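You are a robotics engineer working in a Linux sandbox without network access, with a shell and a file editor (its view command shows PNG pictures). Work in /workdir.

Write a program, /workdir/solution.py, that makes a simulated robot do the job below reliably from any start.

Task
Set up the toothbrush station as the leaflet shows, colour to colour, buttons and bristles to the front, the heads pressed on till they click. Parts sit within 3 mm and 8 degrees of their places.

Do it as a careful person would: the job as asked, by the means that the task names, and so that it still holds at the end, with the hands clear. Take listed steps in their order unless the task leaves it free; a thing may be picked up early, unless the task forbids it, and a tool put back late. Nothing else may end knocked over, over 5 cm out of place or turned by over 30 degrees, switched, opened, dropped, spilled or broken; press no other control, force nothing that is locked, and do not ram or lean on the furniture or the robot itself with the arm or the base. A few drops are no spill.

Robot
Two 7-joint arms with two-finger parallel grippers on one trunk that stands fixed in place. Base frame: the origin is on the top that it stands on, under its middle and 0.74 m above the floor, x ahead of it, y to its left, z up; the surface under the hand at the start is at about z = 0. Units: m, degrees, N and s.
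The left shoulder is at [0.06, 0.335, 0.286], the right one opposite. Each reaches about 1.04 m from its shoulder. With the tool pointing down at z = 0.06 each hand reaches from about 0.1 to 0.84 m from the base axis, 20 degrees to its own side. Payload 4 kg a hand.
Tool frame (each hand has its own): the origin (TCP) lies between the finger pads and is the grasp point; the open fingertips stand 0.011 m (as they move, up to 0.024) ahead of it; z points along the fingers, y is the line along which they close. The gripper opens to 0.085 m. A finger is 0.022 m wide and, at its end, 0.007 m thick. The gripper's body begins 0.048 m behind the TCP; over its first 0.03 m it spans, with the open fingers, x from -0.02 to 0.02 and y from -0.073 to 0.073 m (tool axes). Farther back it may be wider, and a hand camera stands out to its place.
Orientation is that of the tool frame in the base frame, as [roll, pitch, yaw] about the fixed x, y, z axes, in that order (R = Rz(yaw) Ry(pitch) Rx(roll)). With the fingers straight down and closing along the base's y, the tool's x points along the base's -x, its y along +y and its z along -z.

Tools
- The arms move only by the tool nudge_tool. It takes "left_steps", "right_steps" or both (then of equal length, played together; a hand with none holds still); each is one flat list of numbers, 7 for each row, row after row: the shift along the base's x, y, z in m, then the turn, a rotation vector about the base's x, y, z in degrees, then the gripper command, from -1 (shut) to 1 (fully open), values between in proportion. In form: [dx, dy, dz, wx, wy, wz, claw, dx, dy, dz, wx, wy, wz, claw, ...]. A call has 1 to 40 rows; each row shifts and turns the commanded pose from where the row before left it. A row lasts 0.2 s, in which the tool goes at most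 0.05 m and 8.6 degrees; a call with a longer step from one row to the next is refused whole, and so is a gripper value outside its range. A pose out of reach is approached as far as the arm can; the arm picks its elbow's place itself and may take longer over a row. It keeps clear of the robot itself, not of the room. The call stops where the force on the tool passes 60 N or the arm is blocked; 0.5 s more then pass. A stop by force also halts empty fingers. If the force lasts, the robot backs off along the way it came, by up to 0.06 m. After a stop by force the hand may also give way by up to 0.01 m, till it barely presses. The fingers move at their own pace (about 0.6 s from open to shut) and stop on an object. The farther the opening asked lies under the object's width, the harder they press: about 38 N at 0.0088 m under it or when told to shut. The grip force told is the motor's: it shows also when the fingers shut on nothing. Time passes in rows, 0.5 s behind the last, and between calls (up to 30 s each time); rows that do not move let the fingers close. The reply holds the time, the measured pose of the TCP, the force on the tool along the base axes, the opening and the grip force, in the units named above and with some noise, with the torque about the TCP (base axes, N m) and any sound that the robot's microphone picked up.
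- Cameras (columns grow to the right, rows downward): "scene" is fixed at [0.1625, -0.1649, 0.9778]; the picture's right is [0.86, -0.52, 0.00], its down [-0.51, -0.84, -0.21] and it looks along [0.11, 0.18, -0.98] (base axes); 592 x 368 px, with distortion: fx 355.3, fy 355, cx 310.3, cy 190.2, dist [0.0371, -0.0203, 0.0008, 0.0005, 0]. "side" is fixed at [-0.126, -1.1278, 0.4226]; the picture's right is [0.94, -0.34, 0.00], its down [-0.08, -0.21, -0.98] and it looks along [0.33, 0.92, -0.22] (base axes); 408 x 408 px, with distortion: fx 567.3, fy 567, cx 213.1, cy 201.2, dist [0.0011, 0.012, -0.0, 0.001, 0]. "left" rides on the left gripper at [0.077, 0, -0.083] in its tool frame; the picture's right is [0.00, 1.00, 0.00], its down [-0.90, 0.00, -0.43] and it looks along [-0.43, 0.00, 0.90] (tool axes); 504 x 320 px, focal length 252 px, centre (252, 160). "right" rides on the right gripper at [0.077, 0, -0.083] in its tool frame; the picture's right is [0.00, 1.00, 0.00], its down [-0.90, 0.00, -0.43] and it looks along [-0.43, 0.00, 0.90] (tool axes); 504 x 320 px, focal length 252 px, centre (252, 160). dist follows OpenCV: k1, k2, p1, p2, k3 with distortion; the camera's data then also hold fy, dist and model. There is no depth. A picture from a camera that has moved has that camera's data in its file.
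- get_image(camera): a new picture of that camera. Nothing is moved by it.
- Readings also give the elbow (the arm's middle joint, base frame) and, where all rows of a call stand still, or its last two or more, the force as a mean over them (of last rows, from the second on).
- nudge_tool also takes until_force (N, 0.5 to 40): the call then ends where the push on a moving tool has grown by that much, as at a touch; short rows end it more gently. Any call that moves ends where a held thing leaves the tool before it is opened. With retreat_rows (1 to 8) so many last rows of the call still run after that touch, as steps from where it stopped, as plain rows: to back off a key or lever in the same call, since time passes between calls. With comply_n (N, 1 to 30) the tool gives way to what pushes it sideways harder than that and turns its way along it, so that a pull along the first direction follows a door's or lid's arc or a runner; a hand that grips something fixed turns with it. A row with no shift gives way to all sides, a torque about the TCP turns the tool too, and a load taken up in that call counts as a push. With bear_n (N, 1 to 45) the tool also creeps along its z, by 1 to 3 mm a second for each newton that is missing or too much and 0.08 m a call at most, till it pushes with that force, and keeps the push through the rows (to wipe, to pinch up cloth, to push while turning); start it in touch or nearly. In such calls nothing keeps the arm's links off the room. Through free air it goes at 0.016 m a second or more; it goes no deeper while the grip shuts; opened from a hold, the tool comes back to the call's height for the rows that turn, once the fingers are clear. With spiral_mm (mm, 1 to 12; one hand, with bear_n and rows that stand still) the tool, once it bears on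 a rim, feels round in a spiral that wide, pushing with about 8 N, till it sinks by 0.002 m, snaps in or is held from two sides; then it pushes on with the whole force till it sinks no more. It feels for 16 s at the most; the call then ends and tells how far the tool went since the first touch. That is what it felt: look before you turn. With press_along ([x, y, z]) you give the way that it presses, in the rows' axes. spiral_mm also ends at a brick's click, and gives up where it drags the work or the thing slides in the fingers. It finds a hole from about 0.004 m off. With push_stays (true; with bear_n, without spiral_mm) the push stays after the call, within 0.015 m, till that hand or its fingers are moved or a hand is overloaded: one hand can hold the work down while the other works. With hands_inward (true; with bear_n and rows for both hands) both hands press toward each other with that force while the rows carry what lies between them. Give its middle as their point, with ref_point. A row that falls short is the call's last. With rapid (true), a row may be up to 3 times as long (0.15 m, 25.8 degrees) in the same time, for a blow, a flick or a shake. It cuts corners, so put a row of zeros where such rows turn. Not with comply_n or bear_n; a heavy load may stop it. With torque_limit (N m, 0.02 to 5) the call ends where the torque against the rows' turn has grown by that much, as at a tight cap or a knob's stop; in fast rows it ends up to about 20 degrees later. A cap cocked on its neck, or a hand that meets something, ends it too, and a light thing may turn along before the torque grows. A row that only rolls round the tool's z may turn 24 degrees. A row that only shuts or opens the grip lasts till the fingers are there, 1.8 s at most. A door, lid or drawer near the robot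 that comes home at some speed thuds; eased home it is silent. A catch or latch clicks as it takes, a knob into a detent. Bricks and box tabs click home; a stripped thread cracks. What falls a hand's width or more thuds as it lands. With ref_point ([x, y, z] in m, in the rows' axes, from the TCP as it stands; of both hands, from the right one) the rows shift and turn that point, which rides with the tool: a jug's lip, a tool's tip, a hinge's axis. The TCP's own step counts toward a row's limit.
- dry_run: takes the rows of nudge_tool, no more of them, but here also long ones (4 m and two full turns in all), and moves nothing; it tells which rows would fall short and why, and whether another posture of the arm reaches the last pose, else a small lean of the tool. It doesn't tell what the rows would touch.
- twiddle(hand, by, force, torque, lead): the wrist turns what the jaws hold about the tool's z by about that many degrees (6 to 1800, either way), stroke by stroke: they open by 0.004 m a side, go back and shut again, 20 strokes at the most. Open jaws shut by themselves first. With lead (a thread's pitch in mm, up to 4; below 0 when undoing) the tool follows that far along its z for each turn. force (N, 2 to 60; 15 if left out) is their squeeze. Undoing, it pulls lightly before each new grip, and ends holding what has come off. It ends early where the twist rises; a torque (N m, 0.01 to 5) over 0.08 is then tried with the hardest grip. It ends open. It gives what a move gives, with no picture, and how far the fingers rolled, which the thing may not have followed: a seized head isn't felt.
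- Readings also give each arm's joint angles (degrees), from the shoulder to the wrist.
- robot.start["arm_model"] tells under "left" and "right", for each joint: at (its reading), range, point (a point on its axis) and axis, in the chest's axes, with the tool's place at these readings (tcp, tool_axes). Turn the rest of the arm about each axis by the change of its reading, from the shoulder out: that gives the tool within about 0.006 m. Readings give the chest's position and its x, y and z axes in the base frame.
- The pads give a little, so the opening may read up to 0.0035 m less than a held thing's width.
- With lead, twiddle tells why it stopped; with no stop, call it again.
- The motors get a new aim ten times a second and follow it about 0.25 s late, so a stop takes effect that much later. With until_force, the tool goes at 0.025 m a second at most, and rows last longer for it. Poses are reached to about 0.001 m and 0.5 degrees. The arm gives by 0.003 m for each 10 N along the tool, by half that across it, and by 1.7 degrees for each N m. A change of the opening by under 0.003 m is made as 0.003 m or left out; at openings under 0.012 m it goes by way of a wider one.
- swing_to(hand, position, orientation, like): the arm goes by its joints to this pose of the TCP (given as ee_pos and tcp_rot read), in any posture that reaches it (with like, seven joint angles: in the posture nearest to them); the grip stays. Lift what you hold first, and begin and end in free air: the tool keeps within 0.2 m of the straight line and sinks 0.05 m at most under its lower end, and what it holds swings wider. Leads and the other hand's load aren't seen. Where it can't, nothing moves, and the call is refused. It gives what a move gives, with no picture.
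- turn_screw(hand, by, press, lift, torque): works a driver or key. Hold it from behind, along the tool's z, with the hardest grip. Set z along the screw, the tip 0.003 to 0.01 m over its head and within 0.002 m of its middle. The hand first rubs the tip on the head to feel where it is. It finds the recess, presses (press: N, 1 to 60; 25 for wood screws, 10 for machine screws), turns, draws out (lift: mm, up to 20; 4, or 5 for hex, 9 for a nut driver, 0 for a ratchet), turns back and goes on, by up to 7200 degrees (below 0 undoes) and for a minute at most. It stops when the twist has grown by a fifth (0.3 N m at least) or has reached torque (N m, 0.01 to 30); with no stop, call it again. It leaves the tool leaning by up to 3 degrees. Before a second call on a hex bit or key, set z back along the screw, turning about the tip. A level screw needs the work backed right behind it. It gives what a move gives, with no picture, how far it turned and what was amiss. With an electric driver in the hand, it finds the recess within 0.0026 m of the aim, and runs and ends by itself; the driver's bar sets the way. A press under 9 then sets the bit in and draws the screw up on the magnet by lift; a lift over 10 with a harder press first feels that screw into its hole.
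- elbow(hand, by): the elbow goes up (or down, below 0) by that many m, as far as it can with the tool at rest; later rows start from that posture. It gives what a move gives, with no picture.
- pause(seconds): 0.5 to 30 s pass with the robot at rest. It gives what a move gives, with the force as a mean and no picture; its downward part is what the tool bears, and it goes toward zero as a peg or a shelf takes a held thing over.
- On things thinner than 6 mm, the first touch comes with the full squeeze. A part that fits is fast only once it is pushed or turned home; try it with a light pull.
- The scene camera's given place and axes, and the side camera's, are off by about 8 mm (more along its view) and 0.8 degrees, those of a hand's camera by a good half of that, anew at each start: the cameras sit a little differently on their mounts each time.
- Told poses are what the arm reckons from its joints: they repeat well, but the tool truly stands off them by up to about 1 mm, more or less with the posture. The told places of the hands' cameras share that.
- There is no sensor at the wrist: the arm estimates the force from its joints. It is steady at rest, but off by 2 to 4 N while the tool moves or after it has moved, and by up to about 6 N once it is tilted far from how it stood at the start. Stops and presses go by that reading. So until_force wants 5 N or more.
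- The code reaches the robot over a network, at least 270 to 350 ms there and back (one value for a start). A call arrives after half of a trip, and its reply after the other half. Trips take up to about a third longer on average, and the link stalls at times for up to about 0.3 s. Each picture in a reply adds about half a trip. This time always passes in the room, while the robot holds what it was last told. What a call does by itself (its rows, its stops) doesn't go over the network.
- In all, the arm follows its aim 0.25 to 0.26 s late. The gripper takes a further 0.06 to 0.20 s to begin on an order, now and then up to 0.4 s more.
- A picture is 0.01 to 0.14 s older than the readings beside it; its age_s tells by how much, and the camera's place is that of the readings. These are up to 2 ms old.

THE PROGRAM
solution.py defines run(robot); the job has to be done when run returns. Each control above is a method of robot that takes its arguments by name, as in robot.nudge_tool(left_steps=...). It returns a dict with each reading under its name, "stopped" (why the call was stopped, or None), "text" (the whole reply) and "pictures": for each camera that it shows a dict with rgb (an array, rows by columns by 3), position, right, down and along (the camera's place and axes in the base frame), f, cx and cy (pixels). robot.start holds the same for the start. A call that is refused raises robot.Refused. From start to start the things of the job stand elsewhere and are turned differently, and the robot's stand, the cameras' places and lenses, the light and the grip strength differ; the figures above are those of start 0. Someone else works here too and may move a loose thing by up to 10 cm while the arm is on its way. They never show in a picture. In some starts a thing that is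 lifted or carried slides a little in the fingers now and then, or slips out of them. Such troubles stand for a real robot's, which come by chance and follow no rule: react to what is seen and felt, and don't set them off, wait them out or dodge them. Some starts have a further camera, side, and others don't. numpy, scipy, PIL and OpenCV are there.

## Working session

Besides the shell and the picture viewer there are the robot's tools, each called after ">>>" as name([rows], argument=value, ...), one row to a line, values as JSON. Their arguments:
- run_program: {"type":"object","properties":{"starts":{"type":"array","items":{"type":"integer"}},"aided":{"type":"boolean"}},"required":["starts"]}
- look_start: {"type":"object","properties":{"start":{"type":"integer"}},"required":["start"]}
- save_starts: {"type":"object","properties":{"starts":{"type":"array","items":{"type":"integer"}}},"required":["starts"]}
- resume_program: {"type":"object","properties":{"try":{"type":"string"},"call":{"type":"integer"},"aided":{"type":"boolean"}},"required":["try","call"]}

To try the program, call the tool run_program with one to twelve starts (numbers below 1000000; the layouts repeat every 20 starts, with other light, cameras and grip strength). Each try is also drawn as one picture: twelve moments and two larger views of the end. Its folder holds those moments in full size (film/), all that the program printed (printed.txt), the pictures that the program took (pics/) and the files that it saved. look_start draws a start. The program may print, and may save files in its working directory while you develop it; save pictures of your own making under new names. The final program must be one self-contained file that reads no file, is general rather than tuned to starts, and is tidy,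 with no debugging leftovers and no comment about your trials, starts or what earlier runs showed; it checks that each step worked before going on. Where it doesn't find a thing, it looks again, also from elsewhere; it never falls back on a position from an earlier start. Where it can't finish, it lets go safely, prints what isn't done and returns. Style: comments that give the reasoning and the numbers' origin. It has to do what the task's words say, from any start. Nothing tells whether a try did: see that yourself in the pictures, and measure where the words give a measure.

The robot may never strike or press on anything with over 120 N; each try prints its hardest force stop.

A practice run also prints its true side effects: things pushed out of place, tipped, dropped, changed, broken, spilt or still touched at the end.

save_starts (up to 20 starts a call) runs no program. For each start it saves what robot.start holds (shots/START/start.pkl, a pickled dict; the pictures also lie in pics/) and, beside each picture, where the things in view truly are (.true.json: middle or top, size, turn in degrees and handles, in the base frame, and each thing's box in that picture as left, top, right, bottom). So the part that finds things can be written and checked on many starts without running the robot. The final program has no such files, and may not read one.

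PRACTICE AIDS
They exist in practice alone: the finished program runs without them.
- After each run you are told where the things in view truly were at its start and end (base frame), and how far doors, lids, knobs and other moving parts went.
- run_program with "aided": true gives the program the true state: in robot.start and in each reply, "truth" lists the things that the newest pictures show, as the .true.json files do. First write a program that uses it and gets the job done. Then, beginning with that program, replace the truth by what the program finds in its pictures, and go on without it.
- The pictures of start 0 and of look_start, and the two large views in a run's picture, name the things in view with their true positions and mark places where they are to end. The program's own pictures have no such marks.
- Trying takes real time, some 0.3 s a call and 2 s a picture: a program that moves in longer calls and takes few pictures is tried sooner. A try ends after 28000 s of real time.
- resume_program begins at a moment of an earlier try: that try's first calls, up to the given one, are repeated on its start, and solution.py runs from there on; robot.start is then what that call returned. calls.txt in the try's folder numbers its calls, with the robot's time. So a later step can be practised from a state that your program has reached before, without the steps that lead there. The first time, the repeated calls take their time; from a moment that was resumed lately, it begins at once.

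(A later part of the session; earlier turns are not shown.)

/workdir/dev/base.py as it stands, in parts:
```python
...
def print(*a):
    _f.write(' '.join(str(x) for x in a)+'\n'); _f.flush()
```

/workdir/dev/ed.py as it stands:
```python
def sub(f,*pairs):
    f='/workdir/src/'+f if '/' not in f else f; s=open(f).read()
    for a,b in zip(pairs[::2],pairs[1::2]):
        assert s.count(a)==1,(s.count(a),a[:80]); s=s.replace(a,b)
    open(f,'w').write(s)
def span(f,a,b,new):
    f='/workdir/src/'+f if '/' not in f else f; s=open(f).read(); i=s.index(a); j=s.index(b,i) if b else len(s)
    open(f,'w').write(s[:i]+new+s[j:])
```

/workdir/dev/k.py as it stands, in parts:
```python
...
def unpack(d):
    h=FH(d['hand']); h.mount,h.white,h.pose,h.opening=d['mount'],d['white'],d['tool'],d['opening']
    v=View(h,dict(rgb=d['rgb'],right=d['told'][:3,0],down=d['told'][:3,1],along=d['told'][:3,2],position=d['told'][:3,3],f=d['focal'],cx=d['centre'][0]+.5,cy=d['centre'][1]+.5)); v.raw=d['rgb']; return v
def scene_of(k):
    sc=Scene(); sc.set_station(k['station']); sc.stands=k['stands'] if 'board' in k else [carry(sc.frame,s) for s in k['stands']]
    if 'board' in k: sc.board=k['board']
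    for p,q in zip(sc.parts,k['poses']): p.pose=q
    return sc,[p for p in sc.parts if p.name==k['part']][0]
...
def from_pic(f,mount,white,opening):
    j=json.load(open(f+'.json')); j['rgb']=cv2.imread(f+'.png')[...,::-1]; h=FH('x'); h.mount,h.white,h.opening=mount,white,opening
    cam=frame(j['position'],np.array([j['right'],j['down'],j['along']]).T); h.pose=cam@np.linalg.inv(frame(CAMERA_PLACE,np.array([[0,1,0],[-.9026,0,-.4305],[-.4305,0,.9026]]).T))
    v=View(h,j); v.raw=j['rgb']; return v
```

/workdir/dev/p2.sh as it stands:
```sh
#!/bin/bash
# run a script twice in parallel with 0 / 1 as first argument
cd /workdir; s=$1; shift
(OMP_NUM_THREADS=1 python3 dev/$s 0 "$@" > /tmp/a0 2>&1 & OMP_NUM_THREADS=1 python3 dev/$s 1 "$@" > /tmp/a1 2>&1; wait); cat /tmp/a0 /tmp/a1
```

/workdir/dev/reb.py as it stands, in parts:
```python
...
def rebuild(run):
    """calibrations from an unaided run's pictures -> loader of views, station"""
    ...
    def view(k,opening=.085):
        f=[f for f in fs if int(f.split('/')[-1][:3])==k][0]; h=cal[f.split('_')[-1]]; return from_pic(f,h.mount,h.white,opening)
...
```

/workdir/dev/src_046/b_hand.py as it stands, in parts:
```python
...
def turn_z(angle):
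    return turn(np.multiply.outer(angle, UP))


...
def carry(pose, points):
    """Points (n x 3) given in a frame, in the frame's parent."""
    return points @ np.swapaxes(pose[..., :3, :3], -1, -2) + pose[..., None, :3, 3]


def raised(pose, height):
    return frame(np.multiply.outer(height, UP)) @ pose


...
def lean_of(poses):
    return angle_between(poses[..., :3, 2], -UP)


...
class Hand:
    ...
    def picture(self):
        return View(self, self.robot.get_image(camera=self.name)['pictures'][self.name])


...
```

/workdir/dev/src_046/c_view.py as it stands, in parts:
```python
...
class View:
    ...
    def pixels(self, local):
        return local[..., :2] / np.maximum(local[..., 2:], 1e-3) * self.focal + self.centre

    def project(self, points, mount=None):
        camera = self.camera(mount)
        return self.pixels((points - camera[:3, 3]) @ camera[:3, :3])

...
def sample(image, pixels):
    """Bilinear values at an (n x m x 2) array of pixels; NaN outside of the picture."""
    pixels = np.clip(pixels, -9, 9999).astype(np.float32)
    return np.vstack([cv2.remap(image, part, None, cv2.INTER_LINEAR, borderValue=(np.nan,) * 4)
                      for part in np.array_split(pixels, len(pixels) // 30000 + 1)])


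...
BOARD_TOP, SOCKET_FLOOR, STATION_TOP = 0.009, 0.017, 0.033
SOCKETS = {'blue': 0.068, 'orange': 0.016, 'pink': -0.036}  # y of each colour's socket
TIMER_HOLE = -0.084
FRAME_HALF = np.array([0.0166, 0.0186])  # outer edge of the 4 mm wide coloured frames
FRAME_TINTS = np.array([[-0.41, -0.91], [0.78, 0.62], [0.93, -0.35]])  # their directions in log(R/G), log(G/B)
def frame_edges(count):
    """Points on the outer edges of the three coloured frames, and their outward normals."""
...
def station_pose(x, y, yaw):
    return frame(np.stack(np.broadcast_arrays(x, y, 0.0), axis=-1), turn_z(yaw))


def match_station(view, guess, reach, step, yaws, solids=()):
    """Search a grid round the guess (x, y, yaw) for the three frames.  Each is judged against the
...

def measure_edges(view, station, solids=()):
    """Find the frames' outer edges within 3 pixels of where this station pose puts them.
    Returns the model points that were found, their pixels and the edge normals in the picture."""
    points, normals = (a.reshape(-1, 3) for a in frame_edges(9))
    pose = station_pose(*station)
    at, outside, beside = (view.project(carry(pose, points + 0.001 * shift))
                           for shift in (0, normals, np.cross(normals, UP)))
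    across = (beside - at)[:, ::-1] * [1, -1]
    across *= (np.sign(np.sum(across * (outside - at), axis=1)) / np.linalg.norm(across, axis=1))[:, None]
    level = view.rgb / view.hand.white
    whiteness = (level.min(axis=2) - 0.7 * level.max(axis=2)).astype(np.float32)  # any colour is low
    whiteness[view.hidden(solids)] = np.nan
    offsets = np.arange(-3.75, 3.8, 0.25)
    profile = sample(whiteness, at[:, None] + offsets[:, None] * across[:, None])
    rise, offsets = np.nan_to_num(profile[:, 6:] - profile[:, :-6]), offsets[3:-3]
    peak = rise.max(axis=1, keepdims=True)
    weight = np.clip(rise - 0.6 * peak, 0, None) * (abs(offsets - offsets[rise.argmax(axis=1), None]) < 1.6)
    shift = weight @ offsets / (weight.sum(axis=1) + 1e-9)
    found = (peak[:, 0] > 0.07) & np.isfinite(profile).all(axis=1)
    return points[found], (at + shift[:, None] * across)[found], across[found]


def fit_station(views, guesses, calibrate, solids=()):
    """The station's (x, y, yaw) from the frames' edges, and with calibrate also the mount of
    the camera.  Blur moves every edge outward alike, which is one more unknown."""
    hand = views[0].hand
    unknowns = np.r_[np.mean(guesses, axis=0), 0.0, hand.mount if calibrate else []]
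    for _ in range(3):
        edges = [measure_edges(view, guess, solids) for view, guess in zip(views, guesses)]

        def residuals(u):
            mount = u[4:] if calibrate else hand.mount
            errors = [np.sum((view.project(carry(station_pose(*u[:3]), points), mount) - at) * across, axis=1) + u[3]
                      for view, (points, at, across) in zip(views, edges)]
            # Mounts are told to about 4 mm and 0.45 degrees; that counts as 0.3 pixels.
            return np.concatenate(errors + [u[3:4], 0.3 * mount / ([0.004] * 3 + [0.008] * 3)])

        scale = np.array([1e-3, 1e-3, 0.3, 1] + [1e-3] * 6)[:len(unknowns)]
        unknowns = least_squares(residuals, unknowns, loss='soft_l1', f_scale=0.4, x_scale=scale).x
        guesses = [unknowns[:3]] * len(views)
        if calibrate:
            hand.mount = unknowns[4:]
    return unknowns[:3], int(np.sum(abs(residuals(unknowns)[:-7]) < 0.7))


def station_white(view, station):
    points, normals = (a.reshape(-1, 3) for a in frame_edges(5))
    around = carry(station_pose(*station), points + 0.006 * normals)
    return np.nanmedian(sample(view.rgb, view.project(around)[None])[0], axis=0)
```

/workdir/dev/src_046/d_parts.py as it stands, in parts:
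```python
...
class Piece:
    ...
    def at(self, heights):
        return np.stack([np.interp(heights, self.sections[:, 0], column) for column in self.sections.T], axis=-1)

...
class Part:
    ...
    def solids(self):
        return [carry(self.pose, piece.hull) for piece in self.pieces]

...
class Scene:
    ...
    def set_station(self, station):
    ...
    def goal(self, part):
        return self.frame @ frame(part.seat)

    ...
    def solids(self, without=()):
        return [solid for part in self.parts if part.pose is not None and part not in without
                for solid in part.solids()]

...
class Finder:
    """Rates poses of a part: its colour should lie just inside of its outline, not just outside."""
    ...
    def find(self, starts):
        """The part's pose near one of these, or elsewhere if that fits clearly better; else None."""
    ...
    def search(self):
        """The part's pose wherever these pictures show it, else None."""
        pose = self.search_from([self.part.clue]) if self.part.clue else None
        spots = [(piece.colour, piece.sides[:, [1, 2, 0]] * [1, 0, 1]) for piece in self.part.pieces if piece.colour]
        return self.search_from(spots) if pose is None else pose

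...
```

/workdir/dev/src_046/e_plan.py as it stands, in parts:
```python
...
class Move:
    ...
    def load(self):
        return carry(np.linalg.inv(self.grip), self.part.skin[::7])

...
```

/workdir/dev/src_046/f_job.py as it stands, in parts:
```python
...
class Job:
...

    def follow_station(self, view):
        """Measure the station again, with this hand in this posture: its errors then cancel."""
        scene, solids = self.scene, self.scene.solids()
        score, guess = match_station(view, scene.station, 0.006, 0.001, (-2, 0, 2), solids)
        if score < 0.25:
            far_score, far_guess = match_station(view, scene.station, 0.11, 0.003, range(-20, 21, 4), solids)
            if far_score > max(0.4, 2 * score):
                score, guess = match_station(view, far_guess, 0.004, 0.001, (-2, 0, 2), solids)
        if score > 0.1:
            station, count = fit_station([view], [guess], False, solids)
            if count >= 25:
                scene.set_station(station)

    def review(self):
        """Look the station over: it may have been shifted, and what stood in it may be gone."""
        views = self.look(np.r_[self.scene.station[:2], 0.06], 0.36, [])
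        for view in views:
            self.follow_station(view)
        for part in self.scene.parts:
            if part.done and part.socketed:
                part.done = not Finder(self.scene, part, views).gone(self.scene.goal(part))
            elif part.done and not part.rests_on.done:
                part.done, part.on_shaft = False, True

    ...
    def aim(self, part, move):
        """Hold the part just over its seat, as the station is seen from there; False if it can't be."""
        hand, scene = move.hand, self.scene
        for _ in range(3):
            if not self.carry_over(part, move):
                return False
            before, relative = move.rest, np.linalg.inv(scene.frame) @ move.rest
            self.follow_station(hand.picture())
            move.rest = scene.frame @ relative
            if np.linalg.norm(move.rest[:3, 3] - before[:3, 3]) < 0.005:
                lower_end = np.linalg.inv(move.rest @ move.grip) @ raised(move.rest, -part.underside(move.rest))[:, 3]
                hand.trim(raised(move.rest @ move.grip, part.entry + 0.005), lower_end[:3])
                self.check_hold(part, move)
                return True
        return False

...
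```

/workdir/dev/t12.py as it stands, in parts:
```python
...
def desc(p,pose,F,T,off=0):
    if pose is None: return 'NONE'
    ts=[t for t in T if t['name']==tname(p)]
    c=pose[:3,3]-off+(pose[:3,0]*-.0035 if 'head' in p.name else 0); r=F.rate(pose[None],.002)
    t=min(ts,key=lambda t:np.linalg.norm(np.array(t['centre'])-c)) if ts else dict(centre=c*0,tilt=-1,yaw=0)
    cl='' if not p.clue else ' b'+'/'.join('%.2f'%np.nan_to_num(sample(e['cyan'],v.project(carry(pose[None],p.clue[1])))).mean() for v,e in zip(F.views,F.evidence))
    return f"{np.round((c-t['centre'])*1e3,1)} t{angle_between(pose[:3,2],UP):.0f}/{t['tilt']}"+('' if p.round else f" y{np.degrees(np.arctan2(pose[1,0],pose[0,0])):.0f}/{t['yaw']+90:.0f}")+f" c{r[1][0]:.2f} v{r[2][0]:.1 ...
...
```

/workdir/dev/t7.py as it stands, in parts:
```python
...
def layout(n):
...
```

```bash
cd /workdir && cp -r src dev/src_047 && cat dev/ed.py && python3 - <<'E'
exec(open('/workdir/dev/ed.py').read())
sub('c_view.py',
'''    """Find the frames' outer edges within 3 pixels of where this station pose puts them.
    Returns the model points that were found, their pixels and the edge normals in the picture."""''',
'''    """Find the frames' outer edges within 3 pixels of where this station pose puts them.  The inside
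    may be hidden, since a handle there is coloured as well.  Returns the model points that were found,
    their pixels and the edge normals in the picture."""''',
'''    whiteness[view.hidden(solids)] = np.nan
    offsets = np.arange(-3.75, 3.8, 0.25)
    profile = sample(whiteness, at[:, None] + offsets[:, None] * across[:, None])
''','''    offsets = np.arange(-3.75, 3.8, 0.25)
    lines = at[:, None] + offsets[:, None] * across[:, None]
    profile, hidden = sample(whiteness, lines), sample(view.hidden(solids).astype(np.float32), lines[:, offsets >= 0])
''',
'''    found = (peak[:, 0] > 0.07) & np.isfinite(profile).all(axis=1)
''','''    found = (peak[:, 0] > 0.07) & np.isfinite(profile).all(axis=1) & ~hidden.any(axis=1)
''',
'''    unknowns = np.r_[np.mean(guesses, axis=0), 0.0, hand.mount if calibrate else []]
''','''    start = np.mean(guesses, axis=0)
    unknowns = np.r_[start, 0.0, hand.mount if calibrate else []]
''',
'''            # Mounts are told to about 4 mm and 0.45 degrees; that counts as 0.3 pixels.
            return np.concatenate(errors + [u[3:4], 0.3 * mount / ([0.004] * 3 + [0.008] * 3)])
''','''            # Mounts are told to about 4 mm and 0.45 degrees, guesses to 10 mm and 3; that counts as 0.3 pixels.
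            doubts = np.r_[mount / np.repeat([0.004, 0.008], 3), (u[:3] - start) / [0.01, 0.01, 3]]
            return np.concatenate(errors + [u[3:4], 0.3 * doubts])
''',
'[:-7]) < 0.7))','[:-10]) < 0.7))')
E
cat dev/off.py | head -20
cat > dev/t62.py <<'E'
exec(open('/workdir/dev/t59.py').read().split("if __name__=='__main__':")[0])
for d in sorted(glob.glob('/workdir/runs/04[67]_*'))[int(sys.argv[1])::2]:
    run=d.split('/')[-1]
    with contextlib.redirect_stdout(io.StringIO()): view,S,sc,T=rebuild(run)
    fs=[int(f.split('/')[-1][:3]) for f in sorted(glob.glob(d+'/pics/*.json')) if not re.search('000_|true',f)]
    sc.station=None; sc.set_station(S); out=[]
    for p in sc.parts: p.pose=sc.goal(p)
    g=sc.goal(sc.timer)
    for k in {'1133':(335,339,495,499),'1110':[316,320]+fs[-2:]}.get(run[9:],fs[-2:]):
        v=view(k); so=sc.solids(); sco,gs=match_station(v,S,.006,.001,(-2,0,2),so)
        st,cnt=fit_station([v],[gs],False,so); e=((station_pose(*st)@np.r_[sc.timer.seat,1])[:2]-g[:2,3])*1e3
        out.append(f's{sco:.2f} {cnt:3d} {e[0]:5.1f} {e[1]:5.1f}')
    print(run[9:],' | '.join(out))
E
dev/p2.sh t62.py
```

```text
def sub(f,*pairs):
    f='/workdir/src/'+f if '/' not in f else f; s=open(f).read()
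    for a,b in zip(pairs[::2],pairs[1::2]):
        assert s.count(a)==1,(s.count(a),a[:80]); s=s.replace(a,b)
    open(f,'w').write(s)
def span(f,a,b,new):
    f='/workdir/src/'+f if '/' not in f else f; s=open(f).read(); i=s.index(a); j=s.index(b,i) if b else len(s)
    open(f,'w').write(s[:i]+new+s[j:])
import sys,pickle,glob,time,os
exec(''.join(open(f).read() for f in sorted(glob.glob('/workdir/src/[a-z]_*.py'))))
np.set_printoptions(suppress=True,linewidth=220,precision=2)
class FH:
    def __init__(s,n): s.name=n; s.mount=np.zeros(6); s.white=np.array([225.,215,198])
def loadset(f,cal=True):
    D=pickle.load(open(f,'rb')); H={n:FH(n) for n in('left','right')}; V=[]
    for d in D['views']:
        h=H[d['hand']]; h.pose=d['pose']; h.opening=d['opening']; v=View(h,d['pic']); v.tag=d['tag']; V.append(v)
    if cal:
        c=pickle.load(open(f[:-8]+'cal.pkl','rb'))
        for n in H: H[n].mount,H[n].white,H[n].station=c[n]
    return D,H,V
1102 s0.19  27  -0.6  -0.6 | s0.16  21   0.3  -0.0
1106 s0.32  32  -0.2  -0.1 | s0.26  26   0.8  -0.3
1108 s0.26  32   0.8  -0.1 | s0.24  19  -0.2   0.2
1111 s0.26  23  -0.0   1.0 | s0.22  28   1.2   0.5
1117 s0.18  31   0.2   0.1 | s0.18  26   0.9  -0.1
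1120 s0.23   9   0.8  -0.6 | s0.21  23   1.7   0.2
1124 s0.25  23   2.2   0.8 | s0.26  22   0.5   0.3
1129 s0.34  11  -0.1  -0.2 | s0.20  20  -2.0  -0.2
1133 s0.10  24  -5.8   0.3 | s0.15  21  -1.8  -0.1 | s0.09  17  -2.3   0.0 | s0.10  32  -4.7   0.3
1136 s0.25  34   0.6  -0.3 | s0.21  22  -0.1  -0.3
1103 s0.27  28   0.2  -0.2 | s0.16  21  -1.6   0.1
1107 s0.28  36   0.1  -0.1 | s0.22  16   0.3  -0.3
1110 s0.15  29   0.0  -0.2 | s0.17  16   0.3   0.5 | s0.16  33   3.0   0.0 | s0.15  20   0.8   0.5
1115 s0.26  27  -0.5   0.1 | s0.19  18  -0.1  -0.2
1119 s0.23  25  -0.7   0.2 | s0.20  18  -0.4  -0.2
1121 s0.25  34  -0.8  -0.1 | s0.21  21   1.3  -0.3
1125 s0.26  27   0.6   0.2 | s0.20  22   0.4   0.6
1132 s0.21  21   0.8   0.8 | s0.21  23   1.7  -0.3
1134 s0.27  21   0.1   1.1 | s0.20  21   1.3   0.3
1138 s0.22   8   1.1  -0.6 | s0.17  21   1.0  -0.9
```

```bash
cd /workdir && python3 - <<'E'
exec(open('/workdir/dev/ed.py').read())
sub('c_view.py',
'''TIMER_HOLE = -0.084
''','''TIMER_HOLE, HOLE_RADIUS = -0.084, 0.0124
''',
'''    """Find the frames' outer edges within 3 pixels of where this station pose puts them.  The inside
    may be hidden, since a handle there is coloured as well.  Returns the model points that were found,
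    their pixels and the edge normals in the picture."""
    points, normals = (a.reshape(-1, 3) for a in frame_edges(9))
''','''    """Find the frames' outer edges and the rim of the timer's hole within 3 pixels of where this station
    pose puts them.  The inside may be hidden, since a handle there is coloured as well.  Returns the
    model points that were found, their pixels and the edge normals in the picture."""
    points, normals = (a.reshape(-1, 3) for a in frame_edges(9))
    radial = turn_z(np.arange(0, 360, 7.5))[:, :, 0]
    points, normals = np.vstack([points, HOLE_RADIUS * radial + [0, TIMER_HOLE, STATION_TOP]]), np.vstack([normals, radial])
''')
E
cat > dev/t63.py <<'E'
exec(open('/workdir/dev/t59.py').read().split("if __name__=='__main__':")[0])
me=measure_edges
def nohole(*a):
    p,at,ac=me(*a); k=p[:,1]>-.065; return p[k],at[k],ac[k]
for d in sorted(glob.glob('/workdir/runs/04[0167]_*'))[int(sys.argv[1])::2]:
    run=d.split('/')[-1]; out=[]
    fs=[f[:-5] for f in sorted(glob.glob(d+'/pics/*.json')) if not re.search('000_|true',f)]; n=int(run.split('start')[1]); S0=layout(n%20).station
    for ix in (range(2,6),range(8,12)):
        V=[from_pic(fs[i],np.zeros(6),np.array([225.,215,198]),.085) for i in ix]
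        for v in V: v.hand=V[0].hand
        M=[match_station(v,S0,.024,.001,(-4,-2,0,2,4))[1] for v in V]
        V[0].hand.white=np.median([station_white(*p) for p in zip(V,M)],axis=0); r=[]
        for measure_edges in (nohole,me):
            V[0].hand.mount=np.zeros(6); s,c=fit_station(V,M,True); r+=[*((s-S0)*[1e3,1e3,1]),c,*V[0].hand.mount*1e3]
        measure_edges=me
        # residual of hole edges
        e=[];f=[]
        for v in V:
            p,at,ac=me(v,s); x=np.sum((at-v.project(carry(station_pose(*s),p)))*ac,axis=1); e+=list(x[p[:,1]<-.065]); f+=list(x[p[:,1]>-.065])
        print(*np.round(r+[np.median(e),np.median(f)],2))
E
dev/p2.sh t63.py > /tmp/o63; python3 - <<'E'
import numpy as np
np.set_printoptions(suppress=True,precision=2,linewidth=200)
a=np.loadtxt('/tmp/o63'); print(len(a))
for h in (0,1):
    b=a[h::2]; print('mean',b[:,:4].mean(0),b[:,10:14].mean(0),'std',b[:,:4].std(0),b[:,10:14].std(0)); print(' mount diff',(b[:,14:20]-b[:,4:10]).mean(0),(b[:,14:20]-b[:,4:10]).std(0),'mount mean',b[:,4:10].mean(0),b[:,4:10].std(0),b[:,14:20].std(0),'res',b[:,20:].mean(0),b[:,20:].std(0),(b[:,20]-b[:,21]).std())
E
```

```text
72
mean [  0.1    0.12   0.05 430.03] [  0.09   0.13   0.04 609.5 ] std [0.6  0.76 0.11 3.39] [ 0.6   0.76  0.1  11.86]
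 mount diff [ 0.2   0.21 -0.01  0.5  -0.64  0.05] [0.41 0.48 0.16 1.63 1.39 0.5 ] mount mean [ 0.44 -0.05  0.97 -0.9   1.48 -1.09] [2.59 2.62 5.29 4.03 5.23 5.  ] [2.58 2.6  5.32 4.09 5.54 5.2 ] res [-0.35 -0.13] [0.17 0.07] 0.1130917223068116
mean [ -0.     0.04   0.   431.5 ] [ -0.01   0.05  -0.02 613.28] std [0.51 0.67 0.13 1.91] [ 0.51  0.67  0.13 12.46]
 mount diff [ 0.01 -0.14  0.   -0.6   0.02  0.3 ] [0.46 0.44 0.21 1.52 1.58 0.72] mount mean [ 0.44  0.48 -1.17  2.61 -1.08 -0.04] [2.7  2.65 4.83 7.06 5.63 5.25] [2.64 2.58 4.81 7.1  5.17 5.08] res [-0.24 -0.09] [0.18 0.07] 0.12953233782808785
```

```bash
cd /workdir && python3 - <<'E'
exec(open('/workdir/dev/ed.py').read())
sub('c_view.py',
'''TIMER_HOLE, HOLE_RADIUS = -0.084, 0.0124
''','''TIMER_HOLE, HOLE_RADIUS = -0.084, 0.0122
''')
span('c_view.py','def measure_edges(','    pose = station_pose(*station)\n    at, outside','''def measure_edges(view, station, solids, hole):
    """Find the frames' outer edges, and with hole also the rim of the timer's hole, within 3 pixels of
    where this station pose puts them.  The inside may be hidden, since a handle there is coloured as
    well.  Returns the model points that were found, their pixels and the edge normals in the picture."""
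    points, normals = (a.reshape(-1, 3) for a in frame_edges(9))
    if hole:
        radial = turn_z(np.arange(0, 360, 5))[:, :, 0]
        points = np.vstack([points, HOLE_RADIUS * radial + [0, TIMER_HOLE, STATION_TOP]])
        normals = np.vstack([normals, radial])
''')
sub('c_view.py','def fit_station(views, guesses, calibrate, solids=()):','def fit_station(views, guesses, calibrate, solids=(), hole=False):',
'measure_edges(view, guess, solids) for','measure_edges(view, guess, solids, hole) for')
span('f_job.py','    def follow_station(','    def review(','''    def follow_station(self, view, hole=False, enough=25):
        """Measure the station again, with this hand in this posture: its errors then cancel.  It takes
        enough edge points, of the frames or also of the timer's hole."""
        scene, solids = self.scene, self.scene.solids()
        score, guess = match_station(view, scene.station, 0.006, 0.001, (-2, 0, 2), solids)
        if score < 0.25:  # mostly hidden, or no longer there
            guess = scene.station
            far_score, far_guess = match_station(view, guess, 0.11, 0.003, range(-20, 21, 4), solids)
            if far_score > max(0.4, 2 * score):
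                guess = match_station(view, far_guess, 0.004, 0.001, (-2, 0, 2), solids)[1]
        station, count = fit_station([view], [guess], False, solids, hole)
        if count >= enough:
            scene.set_station(station)

''')
sub('f_job.py','''            self.follow_station(view)
''','''            self.follow_station(view, enough=45)  # from twice as far, each point tells less
''','self.follow_station(hand.picture())','self.follow_station(hand.picture(), hole=part is scene.timer)')
E
cat > dev/t64.py <<'E'
exec(open('/workdir/dev/t59.py').read().split("if __name__=='__main__':")[0])
for d in sorted(glob.glob('/workdir/runs/04[0167]_*'))[int(sys.argv[1])::2]:
    run=d.split('/')[-1]
    with contextlib.redirect_stdout(io.StringIO()): view,S,sc,T=rebuild(run)
    fs=[int(f.split('/')[-1][:3]) for f in sorted(glob.glob(d+'/pics/*.json')) if not re.search('000_|true',f)]
    L=[l.split() for l in open(d+'/calls.txt') if l[0].isdigit()]; ts=np.array([float(l[1]) for l in L]); gi=[i for i,l in enumerate(L) if l[3]=='get_image']
    sc.station=None; sc.set_station(S)
    for p in sc.parts[:9]: p.pose=sc.goal(p)
    p=sc.timer; g=sc.goal(p); c=g[:2,3]; J=Job.__new__(Job); J.scene=sc
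    for k,i in list(zip(fs,gi))[30:]:
        v=view(k,.0235); t=v.tool[:3,3]; dur=np.diff(ts[i:i+4]).round(1)
        if np.linalg.norm(t[:2]-c)>.03 or not .09<t[2]<.15 or dur[0]>2.6: continue
        sc.station=S.copy(); p.pose=raised(g,.036); so=sc.solids(); sco=match_station(v,S,.006,.001,(-2,0,2),so)
        cnt=fit_station([v],[sco[1] if sco[0]>=.25 else S],False,so,True)[1]
        keep=[q.pose for q in sc.parts]; J.follow_station(v,True); st=sc.station
        for q,w in zip(sc.parts,keep): q.pose=w
        print(run[9:],k,'lean%3.0f'%lean_of(v.tool),'s%.2f'%sco[0],cnt,((station_pose(*st)@np.r_[0,TIMER_HOLE,0,1])[:2]-c)*1e3,'yaw %.1f'%(st[2]-S[2]),'dur',dur)
E
dev/p2.sh t64.py
```

```text
1040 281 lean 20 s0.21 55 [ 0.29 -0.02] yaw 0.3 dur [2.  3.7 1.5]
1054 277 lean 25 s0.14 54 [-0.25  0.01] yaw 0.2 dur [2.1 3.6 1.4]
1067 301 lean 50 s0.42 34 [ 0.51 -1.04] yaw 0.0 dur [1.4 2.4 3.1]
1081 285 lean 20 s0.15 46 [0.05 0.32] yaw 0.6 dur [1.8 2.1 4.9]
1084 469 lean 55 s0.10 61 [1.   0.65] yaw 0.8 dur [2.  3.7 1.4]
1092 276 lean 20 s0.08 50 [0.28 0.11] yaw 0.4 dur [1.7 2.  3.8]
1095 320 lean 15 s0.19 51 [-0.41  0.02] yaw -0.3 dur [1.9 3.7 1.4]
1097 391 lean 55 s0.16 70 [-0.19 -0.2 ] yaw 0.0 dur [2.2 3.4 2. ]
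1102 286 lean 50 s0.29 10 [0. 0.] yaw 0.0 dur [1.7 3.6 1.4]
1106 314 lean 60 s0.17 65 [ 0.36 -0.68] yaw 0.4 dur [2.1 3.5 1.7]
1108 305 lean 55 s0.07 58 [-0.73 -0.41] yaw 0.1 dur [1.7 3.3 1.4]
1111 303 lean 55 s0.07 60 [ 1.07 -1.42] yaw 0.3 dur [1.8 3.4 1.4]
1117 342 lean 50 s0.24 21 [0. 0.] yaw 0.0 dur [2.  3.4 1.5]
1120 280 lean 20 s0.20 56 [ 0.25 -0.58] yaw 0.2 dur [ 2.   2.  18.6]
1124 306 lean 20 s0.19 49 [-0.2   0.96] yaw 0.3 dur [2.1 3.7 1.4]
1129 305 lean 10 s0.51 70 [ 0.97 -0.17] yaw 0.2 dur [1.5 3.8 1.5]
1133 279 lean 20 s0.18 46 [ 0.11 -0.79] yaw 0.4 dur [ 2.1  2.2 18.7]
1133 302 lean 30 s0.07 46 [-3.91 -0.43] yaw -0.8 dur [1.9 3.6 1.4]
1133 323 lean 55 s0.06 64 [-3.18 -0.6 ] yaw -0.6 dur [ 1.9  2.2 17.5]
1133 353 lean 20 s0.12 46 [-3.54 -0.15] yaw -0.8 dur [2.1 2.  6.9]
1133 375 lean 25 s0.16 48 [-3.43 -0.23] yaw -0.8 dur [2.2 3.7 1.5]
1133 394 lean 45 s0.06 13 [0. 0.] yaw 0.0 dur [ 1.9  2.  10.8]
1133 417 lean 30 s0.14 46 [-3.13 -0.37] yaw -0.6 dur [2.1 3.9 8. ]
1133 443 lean 20 s0.05 41 [-3.46 -0.37] yaw -1.0 dur [ 2.   1.9 11.4]
1133 465 lean 20 s0.17 45 [-3.58 -0.02] yaw -0.7 dur [2.  3.  1.4]
1133 485 lean 55 s0.12 8 [0. 0.] yaw 0.0 dur [ 2.   1.9 17.6]
1136 277 lean 10 s0.49 64 [0.51 0.23] yaw 0.2 dur [1.5 3.6 1.5]
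1043 317 lean 25 s0.20 53 [0.14 0.14] yaw 0.3 dur [2.  1.9 7.5]
1058 307 lean 20 s0.17 53 [0.57 0.85] yaw 0.5 dur [2.4 1.1 3.4]
1069 308 lean 20 s0.21 53 [ 1.25 -0.41] yaw 0.7 dur [2.  2.1 4. ]
1082 289 lean 50 s0.27 14 [0. 0.] yaw 0.0 dur [1.5 3.7 1.4]
1088 459 lean 50 s0.18 46 [-0.09 -0.38] yaw 0.5 dur [1.9 3.8 1.6]
1093 284 lean 15 s0.21 62 [1.51 0.13] yaw 0.4 dur [2.  3.3 1.4]
1096 282 lean 10 s0.50 44 [ 0.51 -0.2 ] yaw 0.3 dur [1.4 3.6 1.4]
1099 345 lean 20 s0.21 52 [ 0.31 -0.3 ] yaw 0.3 dur [1.7 3.8 1.4]
1103 324 lean 25 s0.10 54 [-0.37  0.18] yaw 0.4 dur [1.9 3.7 1.6]
1107 308 lean 50 s0.33 23 [0. 0.] yaw 0.0 dur [1.6 2.1 6.7]
1110 304 lean 55 s0.10 50 [ 0.67 -0.56] yaw 0.2 dur [ 1.9  2.2 17.5]
1110 335 lean 15 s0.19 53 [0.56 0.08] yaw 0.2 dur [2.1 3.5 1.5]
1115 278 lean 15 s0.04 34 [0.16 0.18] yaw -0.2 dur [1.7 2.2 3.2]
1119 319 lean 20 s0.21 51 [-0.28 -0.3 ] yaw 0.2 dur [2.  2.2 6.8]
1121 284 lean 20 s0.20 50 [ 1.46 -0.46] yaw 0.4 dur [2.  3.5 1.4]
1125 307 lean 25 s0.17 52 [0.5 0.3] yaw 0.3 dur [2.  3.7 1.5]
1132 287 lean 20 s0.17 44 [ 0.68 -0.43] yaw 0.6 dur [1.8 3.7 1.5]
1134 317 lean 25 s0.17 48 [ 0.93 -0.21] yaw 0.4 dur [1.9 3.6 1.4]
1138 338 lean 20 s0.20 48 [ 0.39 -1.22] yaw 0.3 dur [2.  3.7 1.4]
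```

```bash
cd /workdir && ls runs/*/keep.pkl | wc -l; cat > dev/t65.py <<'E'
# timer: accuracy in kept finds, and verification margins; variants
exec(open('/workdir/dev/t59.py').read().split("if __name__=='__main__':")[0])
def variant(p,ends):
    p.pieces[0].ends=ends
mode=sys.argv[2]
if mode=='find':
  for d in sorted(glob.glob('/workdir/runs/*/keep.pkl'))[int(sys.argv[1])::2]:
    name=d.split('/')[-2]
    for i,k in enumerate(k for k in pickle.load(open(d,'rb')) if k['kind']=='find'):
        if 'timer' not in k['part']: continue
        sc,p=scene_of(k); V=[unpack(v) for v in k['views']]; out=[]
        for ends in ((-1,1),(-1,)):
            variant(p,ends); F=Finder(sc,p,V); out.append(desc(p,F.find(k['starts']),F,k['truth']))
        print(name,i,' | '.join(out),flush=True)
E
timeout 570 dev/p2.sh t65.py find
```

```text
34
014_start10 35 [-0.1  1.1 -0. ] t90/90 c0.89 v1.9 | [-0.2  0.9 -0.1] t90/90 c0.88 v1.9
014_start10 36 [0.7 1.1 0. ] t0/0 c0.68 v1.4 | [ 0.7  1.  -0. ] t0/0 c0.85 v1.3
014_start8 55 [ 0.8  0.2 -0. ] t90/90 c0.90 v2.0 | [ 0.7  0.2 -0. ] t90/90 c0.90 v2.0
014_start8 56 [ 0.3  0.2 -0. ] t90/90 c0.86 v2.0 | [ 0.4  0.2 -0. ] t90/90 c0.82 v2.0
014_start8 57 [ 0.2  1.3 -0.1] t90/90 c0.82 v1.9 | [ 0.2  1.5 -0. ] t90/90 c0.88 v1.9
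014_start8 58 [ 0.6 -0.7 -0. ] t0/0 c0.83 v2.0 | [ 0.5 -0.6 -0. ] t0/0 c0.96 v2.0
014_start8 59 [ 0.5 -0.6  0. ] t0/0 c0.84 v2.0 | [ 0.5 -0.5 -0. ] t0/0 c0.97 v2.0
014_start8 60 [ 0.8 -0.1 -0. ] t0/0 c0.83 v2.0 | [ 0.8 -0.1 -0. ] t0/0 c0.96 v2.0
014_start8 61 [ 0.3 -0.4 -0. ] t0/0 c0.83 v2.0 | [ 0.2 -0.4 -0. ] t0/0 c0.95 v2.0
014_start8 62 [ 0.2 -1.1 -0. ] t0/0 c0.84 v2.0 | [ 0.2 -1.1 -0. ] t0/0 c0.97 v2.0
014_start8 63 [ 0.4 -1.  -0. ] t0/0 c0.82 v2.0 | [ 0.4 -1.  -0. ] t0/0 c0.96 v2.0
014_start8 64 [ 0.1 -0.8 -0. ] t0/0 c0.83 v2.0 | [ 0.1 -0.8 -0. ] t0/0 c0.96 v2.0
014_start8 65 [1.  0.1 0. ] t0/0 c0.83 v2.0 | [ 0.9  0.1 -0. ] t0/0 c0.96 v2.0
016_start8 12 [ 0.6 -1.1 -0.4] t90/90 c0.77 v1.9 | [ 0.7 -1.2 -0.2] t90/90 c0.83 v1.9
016_start8 13 [ 0.8 -1.   1.8] t90/90 c0.88 v2.0 | [ 1.3 -1.2 -0.3] t90/90 c0.88 v2.0
016_start8 14 [ 0.6 -1.4  0. ] t0/0 c0.83 v1.4 | [ 0.4 -1.4  0. ] t0/0 c1.00 v1.3
019_start46 14 [-0.2 -0.9 -2.3] t90/90 c0.77 v2.0 | [-0.3 -0.9 -2.4] t90/90 c0.73 v2.0
019_start46 15 [ 1.2 -1.4 -0.3] t90/90 c0.73 v1.9 | [ 1.3 -1.4 -0.4] t90/90 c0.76 v1.9
019_start46 16 [ 0.9 -1.5 -0.2] t90/90 c0.85 v1.8 | [ 1.  -1.5 -0.1] t90/90 c0.91 v1.9
019_start51 15 [-1.2  0.2 -0.2] t90/90 c0.80 v2.0 | [-1.3  0.2 -0.1] t90/90 c0.83 v2.0
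019_start51 16 [-1.4  1.1 -0.2] t90/90 c0.81 v1.9 | [-1.   0.3 -0.1] t90/90 c0.90 v2.0
019_start51 17 [-1.  -0.6 -0. ] t0/0 c0.75 v1.4 | [-1.  -0.6 -0. ] t0/0 c0.95 v1.3
021_start25 12 [-0.6 -0.7 -0. ] t0/0 c0.83 v1.8 | [-0.6 -0.7 -0. ] t0/0 c0.98 v1.8
021_start25 13 [-1.8 -0.7 -0. ] t0/0 c0.81 v1.4 | [-1.9 -0.7 -0. ] t0/0 c1.00 v1.3
021_start37 12 [ 0.1 -1.5 -0.2] t90/90 c0.78 v2.0 | [ 0.3 -1.5 -0.1] t90/90 c0.78 v2.0
021_start37 13 [-0.1 -0.6 -0.4] t90/90 c0.81 v1.9 | [-0.  -0.8 -0.4] t90/90 c0.88 v1.9
021_start37 14 [ 0.4 -1.4 -0. ] t0/0 c0.77 v1.4 | [ 0.3 -1.3 -0. ] t0/0 c0.95 v1.3
021_start39 12 [-0.3 -0.7  0. ] t0/0 c0.80 v2.0 | [-0.4 -0.7 -0. ] t0/0 c0.95 v2.0
021_start39 13 [-0.7 -0.1  0. ] t0/0 c0.81 v1.4 | [-0.7 -0.1 -0. ] t0/0 c1.00 v1.3
023_start33 31 [ 0.5  0.7 -0. ] t0/0 c0.80 v1.9 | [ 0.5  0.7 -0. ] t0/0 c0.94 v1.9
023_start33 32 [-0.8  0.4 -0. ] t90/90 c0.86 v1.0 | [-0.8  0.4 -0. ] t90/90 c0.99 v1.0
023_start33 33 [ 0.7  0.4 -0.1] t90/90 c0.87 v1.8 | [ 0.4  0.8 -0. ] t90/90 c0.86 v1.8
023_start33 34 [ 0.5  0.7 -0. ] t0/0 c0.72 v1.4 | [ 0.5  0.6 -0. ] t0/0 c0.93 v1.3
031_start236 7 [ 0.6 -0.2 -0. ] t0/0 c0.86 v1.9 | [ 0.6 -0.2 -0. ] t0/0 c0.99 v1.9
031_start236 8 [-0.6 -0.7 -0.3] t90/90 c0.68 v1.5 | [-0.6 -0.7 -0.3] t90/90 c0.72 v1.4
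031_start236 9 [-0.7 -1.4 -0. ] t0/0 c0.82 v1.4 | [-0.7 -1.4  0. ] t0/0 c0.99 v1.3
032_start209 12 [-0.5 -1.1 -0. ] t0/0 c0.81 v1.8 | [-0.5 -1.  -0. ] t0/0 c0.97 v1.7
032_start209 13 [ 0.2 -0.9  0. ] t0/0 c0.76 v1.2 | [ 0.  -0.8  0. ] t0/0 c1.00 v1.0
032_start305 12 [ 1. -1.  0.] t0/0 c0.84 v2.0 | [ 1. -1. -0.] t0/0 c0.97 v2.0
032_start305 13 [ 0.1 -1.6 -0. ] t0/0 c0.81 v1.4 | [ 0.1 -1.7 -0. ] t0/0 c1.00 v1.3
037_start78 14 [-0. -1. -0.] t0/0 c0.84 v2.0 | [ 0.1 -1.  -0. ] t0/0 c0.98 v2.0
037_start78 15 [-1.1 -1.3  0. ] t0/0 c0.77 v1.3 | [-1.2 -1.2 -0. ] t0/0 c0.99 v1.1
037_start86 12 [-0.2 -0.3 -0. ] t90/90 c0.81 v1.9 | [-0.1 -0.4 -0.2] t90/90 c0.79 v1.9
037_start86 13 [-1.1  0.7 -0. ] t90/90 c0.80 v1.6 | [-1.  -0.3 -0.1] t90/90 c0.85 v1.6
037_start86 14 [-1.5  0.5 -0. ] t0/0 c0.78 v1.4 | [-1.5  0.5  0. ] t0/0 c0.99 v1.3
014_start0 19 [ 0.   0.7 -0. ] t0/0 c0.82 v2.0 | [-0.   0.7 -0. ] t0/0 c0.93 v2.0
014_start0 20 [-0.4  0.2  0. ] t0/0 c0.77 v1.3 | [-0.4  0.3 -0. ] t0/0 c1.00 v1.1
014_start3 39 [ 0.1 -1.  -0. ] t0/0 c0.83 v2.0 | [ 0.1 -1.1 -0. ] t0/0 c0.97 v2.0
014_start3 40 [-0. -1. -0.] t0/0 c0.86 v2.0 | [-0. -1. -0.] t0/0 c0.98 v2.0
014_start3 41 [-0.3 -1.3 -0. ] t0/0 c0.79 v1.4 | [-0.3 -1.3 -0. ] t0/0 c0.99 v1.3
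016_start3 12 [ 0.4 -0.1 -0. ] t0/0 c0.79 v2.0 | [ 0.4 -0.2 -0. ] t0/0 c0.93 v2.0
016_start3 13 [-0.3 -0.9  0. ] t0/0 c0.79 v1.4 | [-0.2 -0.9  0. ] t0/0 c1.00 v1.3
019_start42 12 [ 1.  -1.1 -0.3] t90/90 c0.77 v2.0 | [ 1.1 -1.3 -0.4] t90/90 c0.77 v2.0
019_start42 13 [ 0.2 -0.9 -0. ] t0/0 c0.74 v1.4 | [ 0.2 -0.9 -0. ] t0/0 c0.98 v1.3
019_start47 15 [ 0.7  0.3 -0. ] t90/90 c0.77 v2.0 | [ 0.9  0.1 -0.1] t90/90 c0.80 v2.0
019_start47 16 [ 0.1 -0.3 -0. ] t90/90 c0.80 v1.9 | [ 0.2 -0.3 -0. ] t90/90 c0.85 v1.9
019_start47 17 [-0.9 -0.2  0. ] t0/0 c0.79 v1.4 | [-0.9 -0.2 -0. ] t0/0 c0.99 v1.3
019_start59 16 NONE | NONE
019_start59 17 [-0.1  0.5 -2. ] t0/0 c0.78 v2.0 | [-0.1  0.5 -2. ] t0/0 c0.90 v2.0
019_start59 18 [-0.2 -0.3 -0. ] t0/0 c0.72 v1.4 | [-0.2 -0.3  0. ] t0/0 c0.95 v1.3
021_start30 26 [-0.6  1.  -0.1] t90/90 c0.90 v2.0 | [-0.7  0.9 -0.1] t90/90 c0.88 v2.0
021_start30 27 [-1.1  1.4 -0.4] t90/90 c0.86 v2.0 | [-1.1  1.2 -0.3] t90/90 c0.85 v2.0
021_start30 28 [-0.9  0.9 -0. ] t0/0 c0.76 v1.4 | [-1.   0.8  0. ] t0/0 c0.97 v1.3
021_start38 12 [ 0.7 -0.3 -0. ] t0/0 c0.78 v2.0 | [ 0.6 -0.3 -0. ] t0/0 c0.92 v2.0
021_start38 13 [ 1.  -0.1 -0. ] t0/0 c0.79 v1.3 | [ 0.6  0.1 -0. ] t0/0 c1.00 v1.1
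021_start66 13 [-0.1 -1.4 -0.1] t90/90 c0.83 v1.9 | [-0.2 -1.7 -0.1] t90/90 c0.79 v1.9
021_start66 14 [-0.3 -0.7 -0.3] t90/90 c0.79 v1.6 | [-0.2 -1.  -0.2] t90/90 c0.86 v1.5
021_start66 15 [-1.1 -0.6 -0. ] t0/0 c0.79 v1.4 | [-1.  -0.6 -0. ] t0/0 c1.00 v1.3
023_start21 28 [-0.3  0.5 -0. ] t0/0 c0.84 v2.0 | [-0.3  0.5 -0. ] t0/0 c0.98 v2.0
023_start21 29 [-0.1 -0.4 -0. ] t0/0 c0.76 v1.4 | [-0.1 -0.4  0. ] t0/0 c0.99 v1.3
023_start44 17 [ 1.  -0.2 -0. ] t0/0 c0.78 v1.8 | [ 1.  -0.2 -0. ] t0/0 c0.93 v1.8
023_start44 18 [ 1.5 -0.4 -0.1] t101/99 c0.85 v2.0 | [ 1.7  0.1 -0.8] t98/99 c0.85 v2.0
023_start44 19 [ 0.9 -0.5 -0. ] t90/90 c0.85 v1.8 | [ 1.  -0.5 -0. ] t90/90 c0.90 v1.9
023_start44 20 [ 0.7 -0.4 -0. ] t90/90 c0.82 v1.8 | [ 0.7 -0.4 -0.2] t90/90 c0.85 v1.8
023_start44 21 [ 1.1 -0.4 -0. ] t90/90 c0.80 v1.8 | [ 1.1 -0.4 -0. ] t90/90 c0.84 v1.8
023_start44 22 [ 0.1 -1.1 -0. ] t0/0 c0.79 v1.4 | [ 0. -1. -0.] t0/0 c1.00 v1.3
031_start318 7 [ 0.5 -0.4 -0. ] t0/0 c0.81 v2.0 | [ 0.5 -0.5 -0. ] t0/0 c0.96 v2.0
031_start318 8 [ 0.4 -0.8 -0.1] t90/90 c0.83 v1.4 | [ 0.3 -0.7 -0.2] t90/90 c0.89 v1.4
031_start318 9 [ 0.8 -0.3 -0. ] t0/0 c0.83 v1.8 | [ 0.8 -0.3 -0. ] t0/0 c0.97 v1.8
032_start236 14 [-0.4 -1.1 -0. ] t0/0 c0.78 v2.0 | [-0.5 -1.  -0. ] t0/0 c0.89 v2.0
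032_start236 15 [ 0.2 -0.6  0. ] t0/0 c0.80 v1.4 | [ 0.2 -0.7  0. ] t0/0 c0.97 v1.3
032_start55 14 [ 0.8 -0.2 -0. ] t0/0 c0.78 v1.9 | [ 0.8 -0.2  0. ] t0/0 c0.93 v1.9
032_start55 15 [ 0.6 -0.5  0. ] t0/0 c0.79 v1.4 | [ 0.6 -0.6  0. ] t0/0 c1.00 v1.3
037_start85 12 [-0.5 -0.5 -0. ] t0/0 c0.79 v1.7 | [-0.5 -0.5 -0. ] t0/0 c0.93 v1.7
037_start85 13 [ 0.1 -1.3 -0. ] t0/0 c0.80 v1.4 | [ 0.2 -1.3 -0. ] t0/0 c1.00 v1.3
037_start90 15 [-1.   0.4 -0.1] t90/90 c0.90 v2.0 | [-1.1  0.1 -0.1] t90/90 c0.90 v2.0
037_start90 16 [-0.1 -1.1  0. ] t0/0 c0.73 v1.4 | [-0.  -1.2 -0. ] t0/0 c0.93 v1.3
```

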